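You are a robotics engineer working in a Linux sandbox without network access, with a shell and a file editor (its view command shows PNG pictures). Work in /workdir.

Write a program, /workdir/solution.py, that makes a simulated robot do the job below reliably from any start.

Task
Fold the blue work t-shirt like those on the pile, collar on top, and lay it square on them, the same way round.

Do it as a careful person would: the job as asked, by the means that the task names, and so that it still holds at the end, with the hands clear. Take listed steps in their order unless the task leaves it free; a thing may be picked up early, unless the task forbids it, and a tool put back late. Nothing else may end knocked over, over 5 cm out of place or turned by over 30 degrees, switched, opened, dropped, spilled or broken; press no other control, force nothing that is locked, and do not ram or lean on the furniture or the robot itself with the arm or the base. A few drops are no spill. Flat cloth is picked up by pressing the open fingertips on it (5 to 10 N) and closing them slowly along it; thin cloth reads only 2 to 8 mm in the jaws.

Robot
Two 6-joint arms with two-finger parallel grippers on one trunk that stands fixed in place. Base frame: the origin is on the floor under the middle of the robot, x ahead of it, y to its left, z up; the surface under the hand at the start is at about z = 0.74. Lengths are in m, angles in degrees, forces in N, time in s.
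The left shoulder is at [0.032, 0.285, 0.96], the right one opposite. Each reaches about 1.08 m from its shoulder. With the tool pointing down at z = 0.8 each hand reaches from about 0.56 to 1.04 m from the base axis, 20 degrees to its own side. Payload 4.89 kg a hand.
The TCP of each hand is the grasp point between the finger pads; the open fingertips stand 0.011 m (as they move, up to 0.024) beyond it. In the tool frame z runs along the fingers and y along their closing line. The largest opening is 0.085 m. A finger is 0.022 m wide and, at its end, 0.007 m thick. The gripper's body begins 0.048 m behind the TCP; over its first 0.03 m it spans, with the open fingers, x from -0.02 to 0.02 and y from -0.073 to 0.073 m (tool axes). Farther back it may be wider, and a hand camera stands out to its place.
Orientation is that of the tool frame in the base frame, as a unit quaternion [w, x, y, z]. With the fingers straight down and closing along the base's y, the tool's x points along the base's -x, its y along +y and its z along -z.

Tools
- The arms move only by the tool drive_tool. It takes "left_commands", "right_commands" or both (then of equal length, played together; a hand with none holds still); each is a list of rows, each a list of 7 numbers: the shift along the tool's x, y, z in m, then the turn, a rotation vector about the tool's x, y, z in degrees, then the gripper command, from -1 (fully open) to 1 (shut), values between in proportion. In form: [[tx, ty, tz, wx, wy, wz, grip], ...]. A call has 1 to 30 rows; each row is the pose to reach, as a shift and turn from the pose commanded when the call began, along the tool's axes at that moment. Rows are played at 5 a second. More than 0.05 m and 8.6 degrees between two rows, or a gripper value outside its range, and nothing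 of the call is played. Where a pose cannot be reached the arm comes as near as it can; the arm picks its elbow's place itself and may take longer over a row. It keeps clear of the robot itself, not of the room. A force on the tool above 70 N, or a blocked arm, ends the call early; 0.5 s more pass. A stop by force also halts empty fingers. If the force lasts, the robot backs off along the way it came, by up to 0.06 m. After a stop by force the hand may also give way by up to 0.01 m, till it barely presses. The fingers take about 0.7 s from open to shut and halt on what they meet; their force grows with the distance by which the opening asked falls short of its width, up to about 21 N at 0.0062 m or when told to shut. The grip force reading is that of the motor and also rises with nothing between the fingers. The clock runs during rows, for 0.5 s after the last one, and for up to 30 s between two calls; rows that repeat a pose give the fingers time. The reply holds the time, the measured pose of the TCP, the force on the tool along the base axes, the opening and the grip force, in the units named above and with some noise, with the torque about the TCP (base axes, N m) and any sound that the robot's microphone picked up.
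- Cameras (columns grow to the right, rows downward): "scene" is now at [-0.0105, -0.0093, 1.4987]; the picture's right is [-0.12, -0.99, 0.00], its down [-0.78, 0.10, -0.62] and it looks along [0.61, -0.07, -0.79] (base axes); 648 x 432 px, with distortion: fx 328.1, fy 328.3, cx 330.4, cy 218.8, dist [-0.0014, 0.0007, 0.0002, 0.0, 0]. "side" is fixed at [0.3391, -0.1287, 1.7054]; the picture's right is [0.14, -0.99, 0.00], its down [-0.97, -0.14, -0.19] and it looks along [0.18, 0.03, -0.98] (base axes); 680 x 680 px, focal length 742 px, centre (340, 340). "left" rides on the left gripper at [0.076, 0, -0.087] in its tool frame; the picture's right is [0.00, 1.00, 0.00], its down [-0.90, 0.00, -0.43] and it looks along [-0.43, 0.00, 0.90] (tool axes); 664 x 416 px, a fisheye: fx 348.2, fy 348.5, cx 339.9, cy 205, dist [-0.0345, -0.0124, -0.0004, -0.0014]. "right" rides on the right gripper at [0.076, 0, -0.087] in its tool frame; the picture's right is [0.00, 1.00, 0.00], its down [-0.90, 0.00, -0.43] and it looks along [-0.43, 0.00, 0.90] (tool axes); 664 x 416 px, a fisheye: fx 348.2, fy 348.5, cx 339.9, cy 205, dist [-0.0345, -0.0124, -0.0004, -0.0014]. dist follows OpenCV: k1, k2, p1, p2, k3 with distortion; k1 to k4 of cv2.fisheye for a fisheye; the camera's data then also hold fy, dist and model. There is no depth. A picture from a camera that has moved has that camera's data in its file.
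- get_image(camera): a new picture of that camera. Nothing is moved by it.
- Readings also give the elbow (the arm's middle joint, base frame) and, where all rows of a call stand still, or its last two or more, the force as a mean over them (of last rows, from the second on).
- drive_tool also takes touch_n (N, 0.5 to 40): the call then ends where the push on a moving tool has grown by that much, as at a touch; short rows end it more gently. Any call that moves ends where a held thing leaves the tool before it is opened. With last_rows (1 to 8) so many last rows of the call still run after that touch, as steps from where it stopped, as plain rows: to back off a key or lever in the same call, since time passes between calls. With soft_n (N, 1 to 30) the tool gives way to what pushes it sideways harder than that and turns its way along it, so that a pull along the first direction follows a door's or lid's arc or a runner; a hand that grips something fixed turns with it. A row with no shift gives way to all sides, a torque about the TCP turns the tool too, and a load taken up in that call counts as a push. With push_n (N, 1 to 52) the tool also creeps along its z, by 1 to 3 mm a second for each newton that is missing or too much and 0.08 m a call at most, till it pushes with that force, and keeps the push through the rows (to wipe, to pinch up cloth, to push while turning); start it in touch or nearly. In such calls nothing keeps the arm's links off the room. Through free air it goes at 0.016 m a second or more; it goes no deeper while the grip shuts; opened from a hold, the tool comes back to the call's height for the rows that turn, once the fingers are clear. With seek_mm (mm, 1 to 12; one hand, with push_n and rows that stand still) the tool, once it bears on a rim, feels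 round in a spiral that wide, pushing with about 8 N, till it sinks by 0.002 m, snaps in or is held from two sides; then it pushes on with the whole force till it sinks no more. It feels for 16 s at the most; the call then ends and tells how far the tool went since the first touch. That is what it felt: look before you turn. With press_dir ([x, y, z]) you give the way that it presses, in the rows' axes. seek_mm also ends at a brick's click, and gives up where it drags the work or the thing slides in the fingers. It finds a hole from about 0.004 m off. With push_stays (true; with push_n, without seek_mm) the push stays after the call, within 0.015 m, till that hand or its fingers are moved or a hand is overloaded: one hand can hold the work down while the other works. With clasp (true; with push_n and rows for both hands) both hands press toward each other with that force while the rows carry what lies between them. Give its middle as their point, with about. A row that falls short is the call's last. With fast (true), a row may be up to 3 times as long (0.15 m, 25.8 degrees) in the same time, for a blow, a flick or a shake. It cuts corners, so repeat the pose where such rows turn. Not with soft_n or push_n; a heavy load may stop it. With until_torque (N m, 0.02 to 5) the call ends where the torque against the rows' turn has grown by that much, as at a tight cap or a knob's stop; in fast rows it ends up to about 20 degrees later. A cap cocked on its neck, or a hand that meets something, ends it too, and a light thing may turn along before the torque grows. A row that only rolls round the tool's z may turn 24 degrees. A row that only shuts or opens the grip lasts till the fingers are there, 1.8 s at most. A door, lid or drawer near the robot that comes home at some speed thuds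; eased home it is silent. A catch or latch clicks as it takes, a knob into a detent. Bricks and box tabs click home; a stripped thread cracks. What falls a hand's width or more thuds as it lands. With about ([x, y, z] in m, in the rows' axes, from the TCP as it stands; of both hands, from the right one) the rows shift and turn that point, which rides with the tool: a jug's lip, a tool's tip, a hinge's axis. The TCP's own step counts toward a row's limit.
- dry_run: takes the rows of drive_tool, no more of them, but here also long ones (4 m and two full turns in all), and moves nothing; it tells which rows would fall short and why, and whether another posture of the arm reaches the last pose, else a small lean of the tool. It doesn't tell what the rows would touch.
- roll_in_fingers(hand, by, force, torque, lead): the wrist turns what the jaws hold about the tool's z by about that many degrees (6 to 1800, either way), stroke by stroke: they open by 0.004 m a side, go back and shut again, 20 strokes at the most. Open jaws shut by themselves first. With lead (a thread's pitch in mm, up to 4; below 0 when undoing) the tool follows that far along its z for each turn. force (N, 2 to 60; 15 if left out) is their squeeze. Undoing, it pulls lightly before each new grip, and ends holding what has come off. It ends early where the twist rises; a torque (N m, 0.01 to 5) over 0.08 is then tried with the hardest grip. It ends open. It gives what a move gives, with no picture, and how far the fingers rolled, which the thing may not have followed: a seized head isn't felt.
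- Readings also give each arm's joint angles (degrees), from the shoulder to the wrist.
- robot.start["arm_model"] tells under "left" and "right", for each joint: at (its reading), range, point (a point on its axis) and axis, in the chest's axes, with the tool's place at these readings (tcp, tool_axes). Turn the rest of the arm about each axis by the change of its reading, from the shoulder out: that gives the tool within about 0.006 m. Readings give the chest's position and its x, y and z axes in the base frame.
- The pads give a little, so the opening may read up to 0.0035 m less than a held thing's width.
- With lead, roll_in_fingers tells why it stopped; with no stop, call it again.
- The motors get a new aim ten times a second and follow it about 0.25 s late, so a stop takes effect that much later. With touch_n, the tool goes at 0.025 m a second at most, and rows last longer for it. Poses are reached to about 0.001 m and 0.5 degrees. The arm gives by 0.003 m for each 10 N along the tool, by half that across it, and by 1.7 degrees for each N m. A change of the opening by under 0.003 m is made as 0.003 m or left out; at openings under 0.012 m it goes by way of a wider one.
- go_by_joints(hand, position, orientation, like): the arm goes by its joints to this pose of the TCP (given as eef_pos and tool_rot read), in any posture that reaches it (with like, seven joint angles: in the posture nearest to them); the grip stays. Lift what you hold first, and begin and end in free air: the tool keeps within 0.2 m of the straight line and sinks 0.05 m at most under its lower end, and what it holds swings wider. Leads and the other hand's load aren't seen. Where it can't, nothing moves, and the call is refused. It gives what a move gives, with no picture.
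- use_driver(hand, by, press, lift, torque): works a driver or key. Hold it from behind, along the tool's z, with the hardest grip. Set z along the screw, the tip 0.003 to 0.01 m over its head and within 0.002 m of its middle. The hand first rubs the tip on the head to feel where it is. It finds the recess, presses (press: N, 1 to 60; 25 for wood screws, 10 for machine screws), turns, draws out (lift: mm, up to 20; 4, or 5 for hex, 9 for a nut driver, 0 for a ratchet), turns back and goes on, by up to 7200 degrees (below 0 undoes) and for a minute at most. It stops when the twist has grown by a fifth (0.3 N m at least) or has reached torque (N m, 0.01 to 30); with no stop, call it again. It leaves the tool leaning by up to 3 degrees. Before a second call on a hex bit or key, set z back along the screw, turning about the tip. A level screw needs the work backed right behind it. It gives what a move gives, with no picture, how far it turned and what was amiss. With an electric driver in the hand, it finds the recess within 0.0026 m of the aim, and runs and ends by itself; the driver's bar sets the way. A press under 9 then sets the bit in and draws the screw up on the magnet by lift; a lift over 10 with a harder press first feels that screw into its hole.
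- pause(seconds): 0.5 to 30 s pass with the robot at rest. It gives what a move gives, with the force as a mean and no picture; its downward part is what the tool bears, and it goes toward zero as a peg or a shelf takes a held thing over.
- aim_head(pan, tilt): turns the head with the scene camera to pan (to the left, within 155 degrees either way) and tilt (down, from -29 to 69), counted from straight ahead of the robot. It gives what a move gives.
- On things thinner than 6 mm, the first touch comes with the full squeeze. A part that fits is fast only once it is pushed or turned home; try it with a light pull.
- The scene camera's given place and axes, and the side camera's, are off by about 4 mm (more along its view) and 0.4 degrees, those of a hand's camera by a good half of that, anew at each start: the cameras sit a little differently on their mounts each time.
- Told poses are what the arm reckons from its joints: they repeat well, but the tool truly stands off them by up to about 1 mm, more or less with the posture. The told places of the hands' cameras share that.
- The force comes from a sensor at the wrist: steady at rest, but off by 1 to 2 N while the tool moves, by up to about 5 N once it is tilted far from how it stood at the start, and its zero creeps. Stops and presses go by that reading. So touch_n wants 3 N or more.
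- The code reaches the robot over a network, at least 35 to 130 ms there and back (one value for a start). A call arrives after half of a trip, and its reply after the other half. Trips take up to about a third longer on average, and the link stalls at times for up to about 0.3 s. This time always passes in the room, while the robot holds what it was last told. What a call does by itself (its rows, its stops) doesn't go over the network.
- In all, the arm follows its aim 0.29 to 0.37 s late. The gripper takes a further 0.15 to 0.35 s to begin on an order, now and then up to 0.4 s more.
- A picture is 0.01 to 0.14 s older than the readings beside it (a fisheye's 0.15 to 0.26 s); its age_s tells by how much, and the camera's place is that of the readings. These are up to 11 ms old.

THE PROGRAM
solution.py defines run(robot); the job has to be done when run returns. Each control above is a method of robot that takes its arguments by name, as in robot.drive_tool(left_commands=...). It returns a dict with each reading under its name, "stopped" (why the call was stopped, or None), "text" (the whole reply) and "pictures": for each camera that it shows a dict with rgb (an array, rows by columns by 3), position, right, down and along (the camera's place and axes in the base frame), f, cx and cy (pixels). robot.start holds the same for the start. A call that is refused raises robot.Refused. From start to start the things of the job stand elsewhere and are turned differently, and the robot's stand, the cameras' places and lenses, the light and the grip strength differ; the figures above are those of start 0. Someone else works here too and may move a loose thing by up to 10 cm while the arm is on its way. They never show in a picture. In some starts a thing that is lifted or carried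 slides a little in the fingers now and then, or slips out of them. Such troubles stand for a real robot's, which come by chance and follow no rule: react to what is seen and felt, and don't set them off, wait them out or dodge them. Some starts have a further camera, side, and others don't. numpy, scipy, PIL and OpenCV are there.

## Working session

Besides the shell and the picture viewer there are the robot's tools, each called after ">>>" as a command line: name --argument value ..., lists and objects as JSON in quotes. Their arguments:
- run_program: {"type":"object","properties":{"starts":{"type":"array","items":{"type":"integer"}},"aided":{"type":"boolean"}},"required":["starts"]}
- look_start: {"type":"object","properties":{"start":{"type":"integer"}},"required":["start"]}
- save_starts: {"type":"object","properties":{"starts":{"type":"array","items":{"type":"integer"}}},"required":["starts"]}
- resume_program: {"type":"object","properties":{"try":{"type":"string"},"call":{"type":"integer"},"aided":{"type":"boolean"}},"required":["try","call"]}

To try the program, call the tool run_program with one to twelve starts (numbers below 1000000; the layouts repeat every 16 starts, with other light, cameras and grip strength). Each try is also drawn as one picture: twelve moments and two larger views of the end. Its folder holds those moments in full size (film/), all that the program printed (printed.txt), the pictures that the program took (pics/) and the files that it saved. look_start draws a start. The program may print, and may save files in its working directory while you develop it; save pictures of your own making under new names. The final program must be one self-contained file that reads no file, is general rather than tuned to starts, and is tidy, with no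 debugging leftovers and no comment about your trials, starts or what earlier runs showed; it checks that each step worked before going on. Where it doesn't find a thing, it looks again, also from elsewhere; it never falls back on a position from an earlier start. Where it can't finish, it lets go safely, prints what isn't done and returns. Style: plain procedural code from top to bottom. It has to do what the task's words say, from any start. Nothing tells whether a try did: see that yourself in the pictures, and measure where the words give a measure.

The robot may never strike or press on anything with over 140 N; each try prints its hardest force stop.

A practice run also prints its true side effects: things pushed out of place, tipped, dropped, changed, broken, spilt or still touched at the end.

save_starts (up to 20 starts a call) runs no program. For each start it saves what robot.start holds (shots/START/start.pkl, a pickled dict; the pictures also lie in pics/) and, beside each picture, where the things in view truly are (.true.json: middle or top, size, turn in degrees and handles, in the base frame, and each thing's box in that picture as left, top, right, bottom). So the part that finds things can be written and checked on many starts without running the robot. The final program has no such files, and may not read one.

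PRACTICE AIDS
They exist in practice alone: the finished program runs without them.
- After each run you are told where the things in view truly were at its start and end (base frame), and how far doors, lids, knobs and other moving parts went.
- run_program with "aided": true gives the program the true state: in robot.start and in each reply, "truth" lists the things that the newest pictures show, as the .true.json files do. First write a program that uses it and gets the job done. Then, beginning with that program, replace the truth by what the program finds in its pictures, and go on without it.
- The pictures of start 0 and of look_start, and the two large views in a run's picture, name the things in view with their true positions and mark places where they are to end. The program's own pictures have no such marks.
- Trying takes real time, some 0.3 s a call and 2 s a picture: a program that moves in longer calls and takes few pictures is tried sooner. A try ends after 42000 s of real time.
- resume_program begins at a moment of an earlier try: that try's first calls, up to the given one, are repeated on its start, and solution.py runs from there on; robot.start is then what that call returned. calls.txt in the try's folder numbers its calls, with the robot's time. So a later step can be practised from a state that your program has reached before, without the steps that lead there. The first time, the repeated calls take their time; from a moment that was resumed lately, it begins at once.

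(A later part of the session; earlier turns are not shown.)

```bash
cd /workdir && cat dev/fold.py
```

```text
# ---------------------------------------------------------------- folding

def in_hand():
    """Where the fingertips are over the bench, and how the tools are turned."""
    return {h: fingertips(h)[:2] for h in HANDS}, {h: pose(h)[1] for h in HANDS}


def set_free(ways, width, sweep=0.0):
    """Open the fingers, each hand going its way so that the finger behind stays in place, sweep on and rise."""
    steps = [(0.5, 0, 0), (1, 0, 0), (1, 0, 0)] + [(1, s * sweep, 0) for s in (0.33, 0.67, 1) if sweep] + [(1, sweep, 0.012), (1, sweep, 0.05)]
    paths = {h: [] for h in HANDS}
    for h in HANDS:
        tip, R = fingertips(h), pose(h)[1]
        for s, on, up in steps:
            place = tip + at(ways[h] * (s * width / 2 + on), up)
            R = next(turn for turn in (leaned(h, place - R[:, 2] * fingertip(width), R), R) if turn is not None)
            paths[h].append((place - R[:, 2] * fingertip(s * width) + UP * s * width / 2 * abs(R[2, 1]), R, s * width))
    move(paths)


def strip_x():
    return max(S["bench"]["front"] + FOLDED_WIDTH / 2 + 0.025, 0.61)


def long_edge(pic, fit, side):
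    """The near (1) or far (-1) edge of a shirt that lies with its collar to the right."""
    toward = heading(fit[2])
    return edge_line(edge_scan(pic, placed(between([0.06 * side, 0.08], [0.06 * side, 0.6], 40), fit), side * leftward(toward), TABLE + 0.006), toward)


def fold_near_side(fit, corner, tip, far):
    """Draw the shirt nearer by its sleeve and hem corner and fold them over onto the back; returns the strip's fit."""
    inward = heading(fit[2] - 90)
    if not take_hold({"right": (tip, inward, 0.04), "left": (corner, heading(fit[2] - 135), 0.04)}, 15, S["near width"], S["near inset"], {h: inward for h in HANDS}):
        return None
    starts, turns = in_hand()
    flap = {h: (crossing(far, (starts[h], inward)) - starts[h]) @ inward - S["width"] for h in HANDS}
    pull = max(placed([0, 0.3], fit)[0] - strip_x(), 0.03)
    starts = {h: starts[h] - inward * pull + leftward(inward) * OUT[h] * 0.006 for h in HANDS}
    if not carry([({h: at(starts[h] + inward * pull * s, TABLE + 0.012) for h in HANDS}, turns, inward) for s in (0.9, 0.0)], 0.03):
        return None
    fit = np.array([*(fit[:2] - inward * pull), fit[2]])
    middle = at(placed([0, 0.3], fit), TABLE)
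    pic = head_picture(middle)
    far, toward = long_edge(pic, fit, -1)
    inward = -leftward(toward)
    note("far fold", far, bearing(toward), "fit", fit, "flap", *flap.values())  #dbg
    topview("pulled", pic, lines=[[far - toward * 0.3, far + toward * 0.3]])  #dbg

    def swung(angle, short, up):
        tips = {h: at(starts[h] + inward * (flap[h] * (1 - np.cos(np.radians(angle))) - short[h]),
                      TABLE + up + S["near arc"] * flap[h] * np.sin(np.radians(angle))) for h in HANDS}
        return tips, turns, inward, S["near tip"] * angle / 180

    short = {"left": 0.035, "right": 0.05}
    if not carry([swung(a, {h: short[h] * a / 180 for h in HANDS}, 0.012 + 0.01 * a / 180) for a in (40, 75, 110, 145, 180)], 0.03):
        return None
    pic = head_picture(middle)
    near = long_edge(pic, fit, 1)
    for h in HANDS:
        short[h] -= np.clip(2 * ((far - crossing(near, (starts[h], inward))) @ inward - S["width"]), 0, 0.06)
    note("near fold", near[0], bearing(near[1]), "short", *short.values())  #dbg
    topview("rolled", pic, lines=[[far - toward * 0.3, far + toward * 0.3], [near[0] - near[1] * 0.3, near[0] + near[1] * 0.3]])  #dbg
    watch_hands("near")  #dbg
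    if not carry([swung(180, short, 0.015)], 0.02):
        return None
    set_free({h: inward for h in HANDS}, 0.03, S["near sweep"])
    return np.array([*(far - inward * S["width"] / 2 + toward * ((fit[:2] - far) @ toward)), bearing(toward)])


def inspect_strip(guess):
    """The fit and the length of the shirt with its sides folded in."""
    pics = look_along(guess, {"right": [0, 0.16], "left": [0, 0.65]}, 0.085)
    topview("strip", pics["right"], other=pics["left"])  #dbg
    toward, outward = heading(guess[2]), leftward(heading(guess[2]))
    edges = {}
    for side in (1, -1):
        edges[side] = np.concatenate([edge_scan(pics[h], placed(between([0.03 * side, a], [0.03 * side, b], 16), guess), side * outward)
                                      for h, a, b in (("right", 0.07, 0.3), ("left", 0.44, 0.63))])
        note("strip side", side, [(round(float((p - guess[:2]) @ toward), 2), round(float((p - guess[:2]) @ outward), 3)) for p in edges[side][::3]])  #dbg
    lines = [edge_line(edges[side], toward) for side in (1, -1)]
    axis = ((lines[0][0] + lines[1][0]) / 2, unit(lines[0][1] + lines[1][1]))
    tops = edge_scan(pics["right"], placed(between([-0.11, 0.1], [0.11, 0.1], 45), guess), -toward)
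    if len(tops) < 10:
        raise Trouble("the collar is not in sight")
    fit = np.array([*(axis[0] + axis[1] * np.percentile((tops - axis[0]) @ axis[1], 5)), bearing(axis[1])])
    length = np.linalg.norm(crossing(hem_line(pics["left"], fit, -0.09, 0.09), axis) - fit[:2])
    note("strip", fit, "length", length, "width", (lines[0][0] - lines[1][0]) @ outward)  #dbg
    return fit, length, [np.median((edges[side][:4] - fit[:2]) @ outward) for side in (1, -1)]


def chest_plan(fit, shoulders):
    """Which hand takes which shoulder, and how far the strip is drawn along first, so that both reach the fold's end well."""
    toward, plans = heading(fit[2]), []
    room = placed([0, S["length"]], fit)[1] - left_end(S["goal"]) - 0.04
    for order in (HANDS, HANDS[::-1]):
        targets = {h: (placed([np.sign(edge) * (max(abs(edge), 0.125) - S["chest side"]), top_edge(0.12)], fit), toward, 0) for h, edge in zip(order, shoulders)}
        goals = grasp_turns(targets, 0, {h: toward for h in HANDS})
        for pull in np.arange(0.02, max(room, 0.03), 0.04) if goals else ():
            back, end = (carrying({h: at(xy + toward * (0.04 + along - pull), TABLE + up) for h, (xy, _) in goals.items()}, {h: R for h, (_, R) in goals.items()}, toward, tip)
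                         for along, up, tip in ((0.0, 0.07, 0), (2 * S["length"] - 0.07, 0.02, S["chest tip"])))
            if back and end:
                plans.append((min(0.2, *(-R[:2, 2] @ toward for _, R in end.values())) - 0.5 * pull - 0.25 * (order != HANDS), pull, targets))
    if not plans:
        raise Trouble("the shoulders are out of reach")
    note("chest plans", [(round(float(p[0]), 2), round(float(p[1]), 2), next(iter(p[2]))) for p in plans])  #dbg
    return max(plans, key=lambda plan: plan[0])[1:]


def fold_chest(fit, shoulders):
    """Take the shoulders, draw the strip along and lay the chest over the hem; returns the packet's fit."""
    toward = heading(fit[2])
    pull, targets = chest_plan(fit, shoulders)
    if not take_hold(targets, 0, S["chest width"], S["chest inset"], {h: toward for h in HANDS}):
        return None
    starts, turns = in_hand()
    start = (starts["left"] + starts["right"]) / 2
    chest = S["length"] - (start - fit[:2]) @ toward

    def held(along, up, tip):
        return {h: at(starts[h] + unit(starts[h] - start) * S["pull"] / 2 + toward * along, TABLE + up) for h in HANDS}, turns, toward, tip

    up = 0.07 if (start - toward * pull)[1] < left_end(S["pile"]) + 0.02 else 0.025
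    fold = chest - pull + (0.012 if up > 0.05 else 0.0)
    end = fold + chest - 0.06
    note("chest", start, chest, "pull", pull)  #dbg
    arc = [held(fold - chest * np.cos(np.radians(a)) - 0.06 * a / 180, 0.035 + S["chest arc"] * chest * np.sin(np.radians(a)), S["chest tip"] * a / 180) for a in (40, 75, 110, 145, 180)]
    if not carry([held(0.0, up, 0), held(-pull, up, 0)] + arc, 0.04):
        return None
    pic = head_picture(at(start + toward * fold, TABLE))
    seen = edge_scan(pic, placed(between([-0.12, fold + 0.07], [0.12, fold + 0.07], 30), [*start, fit[2]]), -toward, TABLE + 0.012)
    more = np.clip(2 * (chest - end + np.median((seen - start) @ toward)), 0, 0.08) if len(seen) > 4 else 0.04
    note("waist fold", fold, (seen - start) @ toward, "more", more)  #dbg
    topview("chest", pic, seen)  #dbg
    watch("chest", at(start + toward * fold, TABLE))  #dbg
    watch_hands("chest")  #dbg
    if not carry([held(end + more, 0.024, S["chest tip"])], 0.02):
        return None
    set_free({h: toward for h in HANDS}, 0.03, S["chest sweep"])
    return np.array([*(start + toward * (end + more - chest + S["length"] / 2)), fit[2]])


def inspect_packet(guess):
    """The middle and bearing, the length and the width of the folded shirt on the bench."""
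    withdraw(["right"])
    pic = look_along(guess + [0, 0, 180], {"left": [0, 0.09]}, 0.085, 0.38, 0)["left"]
    topview("packet", pic)  #dbg
    shirt = shirt_in(pic)[0]
    if shirt is None:
        raise Trouble("the folded shirt is not in sight")
    axis = heading(guess[2])
    sides = [edge_line(edge_scan(pic, placed(between([0.03 * s, -0.14], [0.03 * s, 0.1], 20), guess), s * leftward(axis), TABLE + 0.008), axis) for s in (1, -1)]
    middle, axis = (sides[0][0] + sides[1][0]) / 2, unit(sides[0][1] + sides[1][1])
    ends = [edge_scan(pic, placed(between([-0.11, 0.08 * s], [0.11, 0.08 * s], 40), guess), s * axis, TABLE + 0.008) for s in (1, -1)]
    if min(len(e) for e in ends) < 8:
        raise Trouble("the ends of the folded shirt are not in sight")
    collar, fold = np.percentile((ends[0] - middle) @ axis, 92), np.median((ends[1] - middle) @ axis)
    fit = np.array([*(middle + axis * (collar + fold) / 2), bearing(axis)])
    note("packet", fit, guess, "length", collar - fold, "width", (sides[0][0] - sides[1][0]) @ leftward(axis))  #dbg
    return fit, collar - fold


def watch_hands(name):  #dbg
    for h in HANDS: save(h + "_" + name, picture(h)["rgb"][..., ::-1])  #dbg


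def watch(name, point):  #dbg
    pic = head_picture(point)  #dbg
    save("head_" + name, pic["rgb"][..., ::-1])  #dbg
    if "side" in S["robot"].start["pictures"] or S.get("side"): save("side_" + name, S["robot"].get_image(camera="side")["pictures"]["side"]["rgb"][..., ::-1])  #dbg


# ---------------------------------------------------------------- the pile

def above_pile(fit):
    move({"right": [spot("right", at(pose("right")[0], max(pose("right")[0][2], TABLE + 0.2)), yaw_of(pose("right")[1])),
                    (*spot("right", at(placed([0, -0.17], fit), PILE_TOP + 0.36), fit[2]), 0.085)]}, step=0.08, rest=1)
    return picture("right")


def measure_pile(guess):
    """The pile's middle and the bearing of its collar end, from the right hand's camera above it."""
    fit = np.array(guess, float)
    for attempt in range(3):
        pic = above_pile(fit)
        axis = heading(fit[2])
        try:
            sides = [edge_line(edge_scan(pic, placed(between([0.04 * s, -0.1], [0.04 * s, 0.1]), fit), s * leftward(axis), PILE_TOP - 0.01, 0.24), axis) for s in (1, -1)]
            near = edge_line(edge_scan(pic, placed(between([-0.12, -0.08], [0.12, -0.08], 20), fit), -axis, PILE_TOP - 0.01, 0.24), leftward(axis))
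        except Trouble as t:
            note("pile trouble", t)  #dbg
            fit[:2] -= 0.04 * axis
            continue
        axis = unit(sides[0][1] + sides[1][1] - leftward(near[1]))
        corners = [crossing(side, near) for side in sides]
        found = np.array([*(np.mean(corners, 0) + axis * FOLDED_LENGTH / 2), bearing(axis)])
        width = np.linalg.norm(corners[0] - corners[1])
        note("pile seen", found, width, S.get("piletruth"))  #dbg
        if np.linalg.norm(found[:2] - fit[:2]) < 0.05 and abs(width - FOLDED_WIDTH) < 0.04:
            return found
        fit = found
    raise Trouble("the pile cannot be made out")


def slide_pile(goal, tilt):
    """Push the pile sideways to the goal with both open fingertips against its foot."""
    start = S["pile"]
    side = -np.sign((goal[:2] - start[:2]) @ leftward(heading(start[2])))

    def finger(fit, gap, up):
        R = down(fit[2] - 90 * side, tilt)
        return touching(placed([side * (FOLDED_WIDTH / 2 + 0.011 + gap), 0], fit), R, 0.08, up), R, 0.08

    move({"right": [(at(pose("right")[0], max(pose("right")[0][2], TABLE + 0.2)), pose("right")[1]), finger(start, 0.035, 0.16), finger(start, 0.035, 0.07)]}, step=0.08)
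    move({"right": [finger(start, 0.035, 0.006), finger(start, 0.005, 0.006)] + [finger(start + (goal - start) * s, 0, 0.006) for s in (0.25, 0.5, 0.75, 1)]}, step=0.025)
    move({"right": [finger(goal, 0.03, 0.008), finger(goal, 0.04, 0.16)]})
    S["pile"] = measure_pile(goal)


def hanging_at(middle, height, angle, span, turns, floor=TABLE):
    """Poses that hold the packet's shoulders level about a middle, its collar end at this bearing; the turns are those for bearing 0."""
    tips = {h: at(middle + OUT[h] * leftward(heading(angle)) * span / 2, height) for h in HANDS}
    return tips, {h: turned(UP, angle) @ turns[h] for h in HANDS}, heading(angle), S["last tip"], floor


def draping(pile, span, turns, hang, length):
    """Poses that let the hanging packet down over the near edge of the pile and lay it on."""
    path = [(-0.03, hang + 0.03), (-0.03, hang - 0.02), (0.4 * hang, 0.75 * hang), (0.75 * hang, 0.4 * hang), (hang - 0.02, 0.05), (hang, 0.03), (hang - 0.002, S["last up"])]
    return [hanging_at(placed([0, along - length / 2], pile), PILE_TOP + up, pile[2], span + S["pull"], turns, PILE_TOP) for along, up in path]


def pile_in_reach(pile):
    """The nearest place to the left at which both hands can lay the shirt on the pile without leaning far."""
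    for shift in [0.0, *np.arange(0.04, 0.7, 0.03)]:
        for turn in sorted({0.0, *np.clip([5 - pile[2], 22 - pile[2]], 0, 120 * shift)}):
            trial = pile + [-0.12 * shift * (pile[2] > 0), max(shift - 0.02, 0), turn]
            end = carrying(*hanging_at(placed([0, 0.12], trial), PILE_TOP + 0.01, trial[2], 0.21, {h: down() for h in HANDS}, PILE_TOP))
            if end and end["left"][1][2, 2] < -np.cos(np.radians(S["lean"])) and all(carrying(*way) for way in draping(trial, 0.21, {h: down() for h in HANDS}, 0.29, FOLDED_LENGTH)):
                return pile + [0, shift, turn]
    raise Trouble("the pile is out of reach")


def lay_on_pile(packet, length, whole):
    """Pinch the packet through all its layers at both long edges, just below the hem inside, lift it and lay it on the pile."""
    across = leftward(heading(packet[2]))
    along = whole - 0.01 - 1.5 * length - S["under"]
    targets = {h: (placed([OUT[h] * FOLDED_WIDTH / 2, along], packet), -OUT[h] * across, 0) for h in HANDS}
    if not take_hold(targets, 0, S["last width"], S["last inset"], {h: -OUT[h] * across for h in HANDS}, S["last raised"]):
        return False
    starts, turns = in_hand()
    start, span = (starts["left"] + starts["right"]) / 2, np.linalg.norm(starts["left"] - starts["right"])
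    turns = {h: turned(UP, -packet[2]) @ turns[h] for h in HANDS}
    hang = length / 2 + along
    ways = draping(S["pile"], span, turns, hang, length)
    back = -heading(packet[2])
    goal, turn = placed([0, -length / 2 - 0.03], S["pile"]), S["pile"][2] - packet[2]
    note("last grip", start, span, hang)  #dbg
    watch_hands("pinched")  #dbg
    rise = [hanging_at(start + back * d * hang, TABLE + up, packet[2], span + S["pull"], turns) for d, up in ((0.0, 0.03), (0.25, 0.65 * hang), (0.6, hang + 0.07))]
    start = start + back * 0.6 * hang
    if not carry(rise + [hanging_at(start + (goal - start) * s, TABLE + hang + 0.07, packet[2] + turn * s, span + S["pull"], turns) for s in (0.25, 0.5, 0.75)] + ways[:1], 0.035, 3):
        return False
    watch("over", at(S["pile"], 0.9))  #dbg
    watch_hands("over")  #dbg
    if not carry(ways[1:], 0.025):
        return False
    watch("down", at(S["pile"], 0.8))  #dbg
    watch_hands("down")  #dbg
    set_free({h: OUT[h] * leftward(heading(S["pile"][2])) for h in HANDS}, S["last width"], S["last sweep"])
    return True
```

```bash
cd /workdir && cat dev/shape.py dev/survey.py dev/spread.py
```

```text
# ---------------------------------------------------------------- the shirt's shape

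# Half of the flat shirt's outline from the middle of the neck to the middle of the hem: across, down from the top.
PATTERN = np.array([(0, 0.018), (0.025, 0.016), (0.05, 0.01), (0.072, 0), (0.21, 0.064), (0.372, 0.155), (0.3, 0.277),
                    (0.24, 0.262), (0.238, 0.675), (0, 0.675)])
HALF_BODY, LENGTH = PATTERN[-2]
FOLDED_WIDTH, FOLDED_LENGTH, PILE_TOP = 0.286, 0.372, TABLE + 0.04


def along_line(corners, gap):
    """Evenly spaced points on a chain of straight lines."""
    run = np.concatenate([[0], np.cumsum(np.linalg.norm(np.diff(corners, axis=0), axis=1))])
    s = np.linspace(0, run[-1], int(run[-1] / gap) + 1)
    return np.stack([np.interp(s, run, corners[:, k]) for k in (0, 1)], -1)


def both_halves(points):  #dbg
    return np.concatenate([points[::-1] * [-1, 1], points])  #dbg


def placed(points, fit):
    """Pattern points on the bench for a fit (x, y of the top's middle, bearing toward the hem)."""
    points, toward = np.asarray(points, float), heading(fit[2])
    return np.asarray(fit[:2]) + points[..., :1] * leftward(toward) + points[..., 1:] * toward


def outline(shirt):
    contour = max(cv2.findContours(shirt.astype(np.uint8), cv2.RETR_EXTERNAL, cv2.CHAIN_APPROX_NONE)[0], key=len)[:, 0]
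    points = ndimage.gaussian_filter1d(GRID[contour[:, 1], contour[:, 0]], 1.0, axis=0, mode="wrap")
    return along_line(np.concatenate([points, points[:1]]), 0.004)[:-1]


def bends(edge, reach=5):
    """The angle by which the outline turns at each point, positive at outer corners."""
    before, after = edge - np.roll(edge, reach, 0), np.roll(edge, -reach, 0) - edge
    return np.degrees(np.arctan2(before[:, 0] * after[:, 1] - before[:, 1] * after[:, 0], (before * after).sum(1)))


def match_collar(shirt, seen, guess, across):
    """The fit, near a guess, at which this stretch of the top edge lies on the outline, and how far it is off."""
    edge = (shirt ^ grown(shirt, 1)) & ~grown(~seen, 1)
    depth = (ndimage.distance_transform_edt(~edge) * np.where(shirt, 1, -1) - 0.5) * CELL
    line = along_line(np.concatenate([PATTERN[5:0:-1] * [-1, 1], PATTERN[:6]]), 0.008)
    line = line[(line[:, 0] > across[0]) & (line[:, 0] < across[1])]
    points, wanted = np.concatenate([line, line + [0, 0.012]]), np.repeat([0, 0.011], len(line))
    best = np.array(guess, float)
    for reach, step, turn in ((0.11, 0.005, 4.0), (0.006, 0.001, 0.5)):
        shifts = np.stack(np.meshgrid(*[np.arange(-reach, reach + 1e-6, step)] * 2), -1).reshape(-1, 2)
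        found = []
        for angle in best[2] + turn * np.arange(-8, 9):
            cells = (placed(points, [*best[:2], angle]) + shifts[:, None] - GRID[0, 0]) / CELL
            miss = np.minimum(np.abs(ndimage.map_coordinates(depth, cells.transpose(2, 0, 1), order=1, cval=-1) - wanted), 0.01).mean(1)
            found.append((miss.min(), *(best[:2] + shifts[miss.argmin()]), angle))
        error, *best = min(found)
    return np.array(best), error


def top_edge(across):
    return float(np.interp(abs(across), *PATTERN[:6].T))


def print_on(cloth, seen, tone):
    """The cells of the light print within a patch of cloth."""
    inner = ~grown(~cloth, 3) & seen
    return inner & (tone[..., 0] > np.median(tone[..., 0][cloth]) + 0.55)


def edge_scan(pic, starts, way, z=TABLE + 0.004, reach=0.2):
    """Where lines from these points along way leave the cloth; lines that the picture does not settle are dropped."""
    steps = np.arange(0, reach + 0.03, 0.001)
    cloth, seen, _ = lookup(pic, level(starts[:, None] + steps[:, None] * way, z))
    bare = ndimage.minimum_filter1d(seen, 11, axis=1, origin=-5) & ndimage.minimum_filter1d(~cloth, 31, axis=1, origin=-15)
    ends = bare.argmax(1)
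    good = bare.any(1) & (ends > 3) & cloth[np.arange(len(starts)), ends - 2]
    return (starts + steps[ends, None] * way)[good]


def edge_line(points, way):
    """A straight line through most of these points, running along way: (point, direction)."""
    if len(points) < 4:
        raise Trouble("an edge of the cloth is not in sight")
    s, d = points @ way, points @ leftward(way)
    i, j = np.triu_indices(len(s), len(s) // 3)
    slope = np.median((d[j] - d[i]) / (s[j] - s[i]))
    return way * s.mean() + leftward(way) * np.median(d - slope * (s - s.mean())), unit(way + slope * leftward(way))


def hem_line(pic, fit, start, end):
    toward = heading(fit[2])
    return edge_line(edge_scan(pic, placed(between([start, LENGTH - 0.1], [end, LENGTH - 0.1], 20), fit), toward), leftward(toward))


def crossing(first, second):
    return first[0] + first[1] * np.linalg.solve(np.column_stack([first[1], -second[1]]), second[0] - first[0])[0]


def between(a, b, count=12):
    return np.linspace(a, b, count)


# ---------------------------------------------------------------- the bench and what is on it

def bench_edges(pic, seed):
    """Note the first straight colour edges in each direction from a point on the bench."""
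    cloth, seen, tone = lookup(pic, level(GRID, TABLE))
    tone = cv2.GaussianBlur(tone * np.float32([1, 4, 2]), (0, 0), 1)
    tone[grown(cloth | ~seen, 7)] = np.nan
    i, j = cell_of(seed)
    for name, axis, way in (("front", 0, -1), ("back", 0, 1), ("right", 1, -1), ("left", 1, 1)):
        band = tone[:, max(j - 100, 0):j + 100] if axis == 0 else tone[max(i - 50, 0):i + 130].transpose(1, 0, 2)
        jumps = np.linalg.norm(band[6:] - band[:-6], axis=-1)
        strong = np.nan_to_num(jumps) > 0.22
        valid = np.isfinite(jumps).sum(1)
        edge = (valid > 30) & (strong.sum(1) > 0.6 * valid)
        order = np.arange((i, j)[axis], len(jumps)) if way > 0 else np.arange((i, j)[axis] - 6, -1, -1)
        blind = np.cumsum(valid[order] <= 30) * CELL
        found = order[edge[order] & (blind < 0.03)]
        if len(found):
            value = GRID[0, 0, axis] + (found[0] + 3 + 2 * way) * CELL
            S["bench"][name] = (min if way > 0 else max)(value, S["bench"].get(name, value))


def box_of(points):
    """Middle, long axis, length and width of the smallest rectangle round some points."""
    middle, size, angle = cv2.minAreaRect(np.asarray(points, np.float32))
    return np.array(middle, float), heading(angle + (90 if size[0] < size[1] else 0)), max(size), min(size)


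def pile_fit(patch, views):
    """The pile's middle and the bearing of its collar end, toward which the yellow of the print lies from the white."""
    middle, axis = box_of(GRID[patch])[:2]
    _, seen, tone = max(views, key=lambda v: print_on(patch, *v[1:]).sum() if (v[1] & patch).sum() > 0.7 * patch.sum() else 0)
    light = print_on(patch, seen, tone)
    if light.sum() < 20:
        raise Trouble("the print on the pile is not in sight")
    blue = tone[..., 2][light]
    lead = -np.mean((blue - blue.mean()) * (GRID[light] @ axis))
    note("lead", lead, light.sum())  #dbg
    return np.array([*middle, bearing(axis * np.sign(lead))])


def park(hand):
    """A pose beside the work from which the arm hides little of the bench."""
    y = 0.62 if hand == "left" else -0.4
    return (*spot(hand, [0.42, y, 1.05]), 0.045)


def survey():
    """Find the bench's edges, the pile and the loose shirt; returns the place of the shirt."""
    pics = [picture(c, S["robot"].start) for c in ("scene", "left", "right") if c in S["robot"].start["pictures"]]
    scenes = pics[:1]
    ways = {"left": [park("left")], "right": [(*spot("right", [0.5, -0.3, 1.2]), 0.045)]}
    for attempt in range(6):
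        move(ways)
        scenes += [head_picture([0.7, y, TABLE]) for y in (0.4, -0.35)]
        pics += scenes[-2:] + [picture("right")]
        views = [lookup(pic, level(GRID, TABLE + 0.02)) for pic in pics]
        seen = np.any([v[1] for v in views], 0)
        cloth = seen & np.all([v[0] | ~v[1] for v in views], 0)
        found = blobs(cloth, 0.004 / CELL ** 2)
        whole = [b for b in found if (grown(b, 3) & ~seen).sum() < 60 and b.sum() * CELL ** 2 > 0.02]
        fill = [b.sum() * CELL ** 2 / np.prod(box_of(GRID[b])[2:]) for b in whole]
        note("survey", [(np.round(GRID[b].mean(0), 3).tolist(), round(b.sum() * CELL ** 2, 3)) for b in found], np.array(fill))  #dbg
        if len(whole) >= 2 and max(fill) > 0.85:
            S["pile"] = pile_fit(whole.pop(int(np.argmax(fill))), views)
            heap = GRID[whole[0]].mean(0)
            for pic in scenes:
                bench_edges(pic, heap)
            note("pile", S["pile"], "bench", {k: round(float(v), 3) for k, v in S["bench"].items()})  #dbg
            if {"front", "back", "left"} <= set(S["bench"]):
                return heap
        unseen = [grown(b, 3) & ~seen for b in found]
        unseen = [GRID[u].mean(0) for u in unseen if u.sum() >= 60]
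        goal = unseen[0] if unseen else np.array([0.55, (-0.6, 0.0)[attempt % 2]])
        ways = {"right": [spot("right", at(goal + [0.05, 0], 1.15))], "left": [spot("left", [0.55, (0.3, 0.7)[attempt % 2], 1.1])]}
        if attempt == 2:
            pics = []
    raise Trouble("the shirt, the pile and the bench were not all found")


# ---------------------------------------------------------------- opening the shirt up

def hanging(hands):
    """How far the shirt hangs below the hands; None where they have lost it."""
    top = np.mean([pose(h)[0] for h in hands], 0)
    pic = head_picture(top - UP * 0.3)
    ys = [pose(h)[0][1] for h in hands]
    y, depth = np.meshgrid(np.arange(min(ys) - 0.13, max(ys) + 0.13, 0.004), np.arange(0.0, top[2] - TABLE + 0.05, 0.004))
    sheet = np.stack([0 * y + top[0], y, top[2] - depth], -1)
    cloth, seen, tone = lookup(pic, sheet)
    sight = sheet - pic["position"]
    behind = pic["position"] + sight * (TABLE - pic["position"][2]) / np.minimum(sight[..., 2:], -0.01)
    found = blobs(cloth & ~on_pile(behind[..., :2]), 300)
    if not found or not all(holds(h) for h in hands):
        return None
    note("hanging", float(depth[found[0]].max()), print_on(found[0], seen, tone).sum(), max(ys) - min(ys))  #dbg
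    return float(depth[found[0]].max())


def first_grip():
    """Take a pointed lobe of the heap."""
    shirt, seen, _ = see_shirt(S["shirt"])
    for hand in (S["first"], OTHER[S["first"]]):
        R = leaned(hand, at(S["shirt"] - [0.08, 0], TABLE + 0.3), down(), 20)
        if R is not None:
            move({hand: [(at(S["shirt"] - [0.08, 0], TABLE + 0.3), R, 0.085)], OTHER[hand]: [park(OTHER[hand])]}, step=0.08, rest=1)
            close = shirt_in(picture(hand))
            if close[0] is not None and (close[0] & shirt).sum() > 0.6 * shirt.sum():
                shirt, seen = close[:2]
            break
    edge = outline(shirt)
    bend, blind = bends(edge), grown(~seen, 4)
    middle = box_of(edge)[0]
    tips = [k for k in np.flatnonzero(bend >= ndimage.maximum_filter1d(bend, 11, mode="wrap")) if not blind[cell_of(edge[k])]]
    tips.sort(key=lambda k: abs(wrap(bearing(edge[k] - middle) + 130)) + max(0, 60 - bend[k]))
    note("tips", [(round(bearing(edge[k] - middle)), round(bend[k])) for k in tips])  #dbg
    for k in tips:
        inward = leftward(unit(edge[(k + 6) % len(edge)] - edge[k - 6]))
        if any(np.linalg.norm(edge[k] - p) < 0.03 for p in S["tried"]):
            continue
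        for hand in (S["first"], OTHER[S["first"]]):
            if grasps(hand, edge[k], bearing(inward), 90):
                if np.linalg.norm(pose(OTHER[hand])[0] - park(OTHER[hand])[0]) > 0.05:
                    withdraw([OTHER[hand]])
                S["tried"].append(edge[k])
                return take_hold({hand: (edge[k], inward, 0.02 if bend[k] > 40 else 0)})
    S["tried"] = []
    return False


def second_grip(hand):
    """Let the shirt hang from one hand, trail its lowest tip on the bench and take that; returns the length between."""
    free, side = OTHER[hand], OUT[hand]
    x, y = max(S["bench"]["front"] + 0.11, 0.55), min(work_y(0.6), 0.22) + 0.08 * (hand == "right")
    p = pose(hand)[0]
    let_go([free])
    move({hand: [spot(hand, at(p, max(p[2], 1.0))), spot(hand, [x, y + 0.1 * side, 1.3]), spot(hand, [x, y + 0.1 * side, 1.56])],
          free: [spot(free, at(pose(free)[0], 1.05)), park(free), park(free)]}, step=0.08, rest=2)
    depth = hanging([hand])
    if depth is None:
        return None
    S["shirt"], way = np.array([x, y]), [spot(hand, [x, y - 0.03 * side, TABLE + depth + 0.04])]
    for aside, lower in ((0.3, 0.22), (0.36, 0.36)):
        move({hand: way + [spot(hand, [x, y + aside * side, TABLE + max(depth - lower, 0.15)])]}, step=0.06)
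        way = []
        cloth = lookup(head_picture([x, y, TABLE]), level(GRID, TABLE + 0.004))[0]
        found = blobs(cloth & on_bench(GRID) & (np.abs(GRID[..., 0] - x) < 0.2), 0.002 / CELL ** 2)
        if found and take_hold({free: (farthest(GRID[np.any(found, 0)], np.array([0, -side])), np.array([0, side]), ANY_TIP)}):
            S["newer"] = free
            return min(depth - 0.08, np.linalg.norm(pose("left")[0] - pose("right")[0]) + 0.15)
        withdraw([free])
    return None


def lift_and_stretch(span, yaws, drop):
    """Raise both hands before the head, the left one lower by drop, and draw them apart till the cloth between them is taut."""
    x, y = max(S["bench"]["front"], 0.5), min(work_y(span), 0.3)
    z = {h: 1.4 - OUT[h] * drop / 2 for h in HANDS}
    ends = {h: spot(h, [x, y + OUT[h] * 0.42, z[h]], yaws[h]) for h in HANDS}
    starts = {h: pose(h)[0] for h in HANDS}
    goals = {h: np.array([x, y + OUT[h] * span / 2, z[h]]) for h in HANDS}
    middle = {h: spot(h, at((starts[h] + goals[h]) / 2, max(1.1, max(p[2] for p in starts.values()))),
                      yaws[h] + wrap(yaw_of(pose(h)[1]) - yaws[h]) / 2) for h in HANDS}
    lean = {h: max((ends[h][1], spot(h, goals[h], yaws[h])[1]), key=lambda R: R[2, 2]) for h in HANDS}
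    move({h: [middle[h], (goals[h], lean[h])] for h in HANDS}, step=0.07, rest=1)
    if not all(holds(h) for h in HANDS):
        return False
    move({h: [(ends[h][0], lean[h])] for h in HANDS}, step=0.02, touch_n=S["taut"])
    return all(holds(h) for h in HANDS)


def lay_start():
    return max(S["bench"]["front"] - 0.08, 0.27)


def farthest_reach(y, height, yaws):
    """How far ahead both hands can hold the cloth at these places along the bench."""
    x = S["bench"]["back"] - 0.08
    while x > 0.6 and any(leaned(h, [x, y[h], TABLE + height], down(yaws[h]), 60) is None for h in HANDS):
        x -= 0.01
    return x


def lay_end(depth, yaws):
    """Lower the lower part of the hanging shirt on the bench and trail it some way, so that its end lies open."""
    span = pose("left")[0][1] - pose("right")[0][1] - 0.015
    y = {h: work_y(span + 0.1) + OUT[h] * span / 2 for h in HANDS}
    x0, end = lay_start(), max(S["bench"]["front"] + 0.09, 0.42)
    x1 = min(farthest_reach(y, 0.25, yaws), end + depth - 0.05)
    height = float(np.clip(1.15 * depth - 0.92 * (x1 - end), 0.07, 0.4))
    stations = np.linspace([x0, depth + 0.03], [x1, height], 4)
    move({h: [spot(h, [x, y[h], TABLE + up], yaws[h]) for x, up in stations] for h in HANDS}, step=0.06)
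    S["shirt"] = np.array([end + 0.15, work_y(span + 0.1)])


def hem_corners(shirt):
    """The two corners of the laid shirt's near end, if that is straight and as wide as a hem."""
    points = GRID[shirt]
    points = points[points[:, 0] < points[:, 0].min() + 0.17]
    left, right = (farthest(points, heading(a), 0.004) for a in (135, -135))
    along, width = unit(right - left), np.linalg.norm(right - left)
    edge = (outline(shirt) - left) @ np.array([along, leftward(along)]).T
    edge = edge[(edge[:, 0] > 0.03) & (edge[:, 0] < width - 0.03) & (edge[:, 1] < 0.1)]
    if len(edge) < 10 or not 0.365 < width < 0.51:
        return None
    rough = np.abs(edge[:, 1] - np.polyval(np.polyfit(*edge.T, 2), edge[:, 0])).max()
    note("hem?", width, rough, np.abs(edge[:, 1]).max())  #dbg
    return (left, right) if rough < 0.013 and np.abs(edge[:, 1]).max() < 0.056 else None


def left_shoulder(shirt):
    """Where the fold of a side meets the left shoulder, as a target, if the laid shirt's near end shows both peaks of the neck."""
    edge, y = outline(shirt), np.mean([pose(h)[0][1] for h in HANDS])
    bend = bends(edge, 4)
    near = edge[:, 0] < edge[:, 0].min() + 0.045
    peaks = np.flatnonzero(near & (bend >= ndimage.maximum_filter1d(bend, 9, mode="wrap")) & (bend > 24))
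    pairs = [(bend[a] + bend[b] - 400 * abs((edge[a, 1] + edge[b, 1]) / 2 - y), a) for a in peaks for b in peaks if 0.09 < edge[a, 1] - edge[b, 1] < 0.165]
    if not pairs or max(pairs)[0] < 40:
        return None
    peak = edge[max(pairs)[1]]
    beyond = edge[edge[:, 1] > peak[1] + 0.02]
    point = beyond[np.abs(np.linalg.norm(beyond - peak, axis=1) - 0.085).argmin()]
    return point, -leftward(unit(point - peak)), 0


def next_grip(shirt, hem):
    """Take the near end of the laid shirt: both corners where it is the hem, else its tip; returns the length held."""
    tip = farthest(GRID[shirt], heading(180))
    choices = [{h: (tip, heading(0), ANY_TIP)} for h in (OTHER[S["newer"]], S["newer"])]
    if hem:
        choices.insert(0, {h: (corner, heading(-45 * OUT[h]), 0.06) for h, corner in zip(HANDS, hem)})
    topview("hem" if hem else "tip", S["dbgpic"], hem or [tip])  #dbg
    targets = next((c for c in choices if grasp_turns(c, 90)), None)
    if targets is None or not take_hold(targets):
        withdraw([h for h in HANDS if not holds(h)] or [S["newer"]])
        return None
    S["newer"] = next(iter(targets))
    line = pose("left")[0] - pose("right")[0]
    return np.hypot(line[1], abs(line[0]) + abs(line[2])) - (0.0 if len(targets) == 2 else 0.07)


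def hem_to_side(shoulder):
    """With the shirt laid collar first from its hem, move the right hand to the shoulder below the left."""
    topview("collar", S["dbgpic"], [shoulder[0]])  #dbg
    x = max(pose("left")[0][0] - 0.13, shoulder[0][0] + 0.27)
    move({h: [spot(h, [x, pose(h)[0][1] - 0.01 * OUT[h], TABLE + 0.08], yaw_of(pose(h)[1]))] for h in HANDS}, step=0.06)
    let_go(["right"])
    move({"left": [spot("left", pose("left")[0] + [-0.02, 0.1, 0.02], yaw_of(pose("left")[1]))],
          "right": [spot("right", pose("right")[0] + [-0.06, 0, 0.08], yaw_of(pose("right")[1]))]}, step=0.06)
    return take_hold({"right": shoulder}, 60)


def lay_side(depth, yaws, beyond):
    """Lay the shirt that hangs by a side with its collar to the right, that side folded over on top; returns its fit.

    The left hand holds the hem so far beyond the side's fold. The shirt is trailed a little toward its
    collar, which keeps the free corner of the hem from curling."""
    span = np.linalg.norm(fingertips("left") - fingertips("right")) - 0.006
    drop = fingertips("right")[2] - fingertips("left")[2]
    top = max(left_end(S["pile"]) + 0.06, min(-0.28, S["bench"]["left"] - 0.76))
    y, x0 = {"right": top + 0.03, "left": top + 0.03 + span}, lay_start()
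    fold = max(x0 + S["drag"], S["bench"]["front"] + 0.03) + PATTERN[:, 0].max() + FOLDED_WIDTH / 2
    fold = min(fold, farthest_reach(y, 0.05, yaws) - beyond / 2)
    ways = {}
    for h, extra in (("left", beyond), ("right", 0.0)):
        first, last = [x0, y[h] + 0.14 * (fold - x0), depth + 0.03 - OUT[h] * drop / 2], [fold + extra - 0.012, y[h] - OUT[h] * 0.003, 0.04]
        path = [*np.linspace(first, last, 4), [fold, y[h] - OUT[h] * 0.01, max(0.7 * extra, 0.02)], [fold - extra, y[h] - OUT[h] * 0.016, 0.012]]
        ways[h] = [spot(h, np.add(p, [0, 0, TABLE + 0.012]), yaws[h]) for p in path]
        ways[h] = [(p - R[:, 2] * fingertip(0.0) - 0.012 * UP, R) for p, R in ways[h]]
    move({h: way[:4] for h, way in ways.items()}, step=0.06)
    move({h: way[4:] for h, way in ways.items()}, step=0.03)
    S["shirt"] = np.array([fold - FOLDED_WIDTH / 2, top + LENGTH / 2])
    return np.array([fold - FOLDED_WIDTH / 2, top, 90.0])


def inspect_side(guess):
    """Let go and look at a shirt laid with its collar to the right: its fit if it lies flat, near hem corner, sleeve tip, and whether the print shows."""
    pics = look_along(guess, {"right": [0.08, 0.19], "left": [0.08, 0.78]}, 0.085)
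    top, seen, tone = shirt_in(pics["right"])
    bottom = shirt_in(pics["left"])[0]
    if top is None or bottom is None:
        return None, None, None, None, False
    fit, error = match_collar(top, seen, guess, (-0.06, 0.2))
    corner, tip = farthest(GRID[bottom], heading(guess[2] + 45), 0.004), farthest(GRID[top], heading(guess[2] + 95), 0.004)
    face_up = (print_on(top, seen, tone) & (np.linalg.norm(GRID - placed([0, 0.19], fit), axis=-1) < 0.11)).sum() > 30
    fit[2] = bearing(corner - fit[:2]) - np.degrees(np.arctan2(HALF_BODY, LENGTH))
    inward = heading(fit[2] - 90)
    far = edge_line(np.concatenate([edge_scan(pics[h], placed(between([-0.05, a], [-0.05, b], 16), fit), inward) for h, a, b in (("right", 0.07, 0.3), ("left", 0.52, 0.65))]), heading(fit[2]))
    note("far edge", far[0], bearing(far[1]), (far[0] - fit[:2]) @ inward)  #dbg
    faults = np.array([error / 0.0038, (np.linalg.norm(corner - fit[:2]) - np.hypot(HALF_BODY, LENGTH)) / 0.03,
                       np.linalg.norm(tip - placed(PATTERN[5], fit)) / 0.06, wrap(fit[2] - guess[2]) / 12])
    flat = np.abs(faults).max() < 1
    flat = flat or (S["now"]["time_s"] > 165 and abs(faults[0]) < 1.1 and np.abs(faults).max() < 3)  #dbg
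    note("side", fit, "guess", guess, "faults", faults, "face", face_up)  #dbg
    topview("rough" if not flat else "front" if face_up else "flat", pics["right"], [corner, tip], [placed(both_halves(PATTERN), fit)], other=pics["left"])  #dbg
    return fit if flat else None, corner, tip, far, face_up


def spread_out():
    """Pass the shirt from hold to hold till it lies flat, print down, collar to the right; returns fit, hem corner and sleeve tip."""
    span = beyond = None
    while S["now"]["time_s"] < S["until"] + 45 * (beyond is not None):
        S["lays"] += 1  #dbg
        if span is None or not all(holds(h) for h in HANDS):
            if not any(holds(h) for h in HANDS) and not first_grip():
                withdraw(HANDS)
                continue
            beyond, span = None, second_grip("left" if holds("left") else "right")
        if beyond is None:
            yaws = {h: 0.0 for h in HANDS}
        depth = span and lift_and_stretch(span, yaws, 0.0 if beyond is None else S["drop"] - beyond) and hanging(HANDS)
        span = None
        if not depth:
            continue
        if beyond is None:
            width = pose("left")[0][1] - pose("right")[0][1]
            lay_end(depth, yaws)
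            shirt = see_shirt(S["shirt"])[0]
            shoulder = 0.35 < width < 0.53 and depth > 0.55 and left_shoulder(shirt)
            if not shoulder:
                span = next_grip(shirt, depth > 0.46 and hem_corners(shirt))
            elif hem_to_side(shoulder):
                span, beyond = LENGTH - 0.07, HALF_BODY - 0.012 - FOLDED_WIDTH / 2
                yaws = {"left": -45.0, "right": np.clip(wrap(yaw_of(pose("right")[1]) + 90), -90, 150)}
            continue
        fit, corner, tip, far, face_up = inspect_side(lay_side(depth, yaws, beyond))
        if fit is None:
            withdraw(HANDS)
            if tip is not None:
                take_hold({"right": (tip, heading(0), ANY_TIP)})
        elif not face_up:
            return fit, corner, tip, far
        elif take_hold({"left": (placed([FOLDED_WIDTH / 2, LENGTH], fit), -heading(fit[2]), 0),
                        "right": (placed([FOLDED_WIDTH / 2 + 0.005, top_edge(FOLDED_WIDTH / 2)], fit), heading(fit[2] + 20), 0)}, 45):
            span, beyond = np.linalg.norm(fingertips("left") - fingertips("right")), 0.0
            yaws = {h: yaw_of(pose(h)[1]) for h in HANDS}
    raise Trouble("the shirt could not be spread out")
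```

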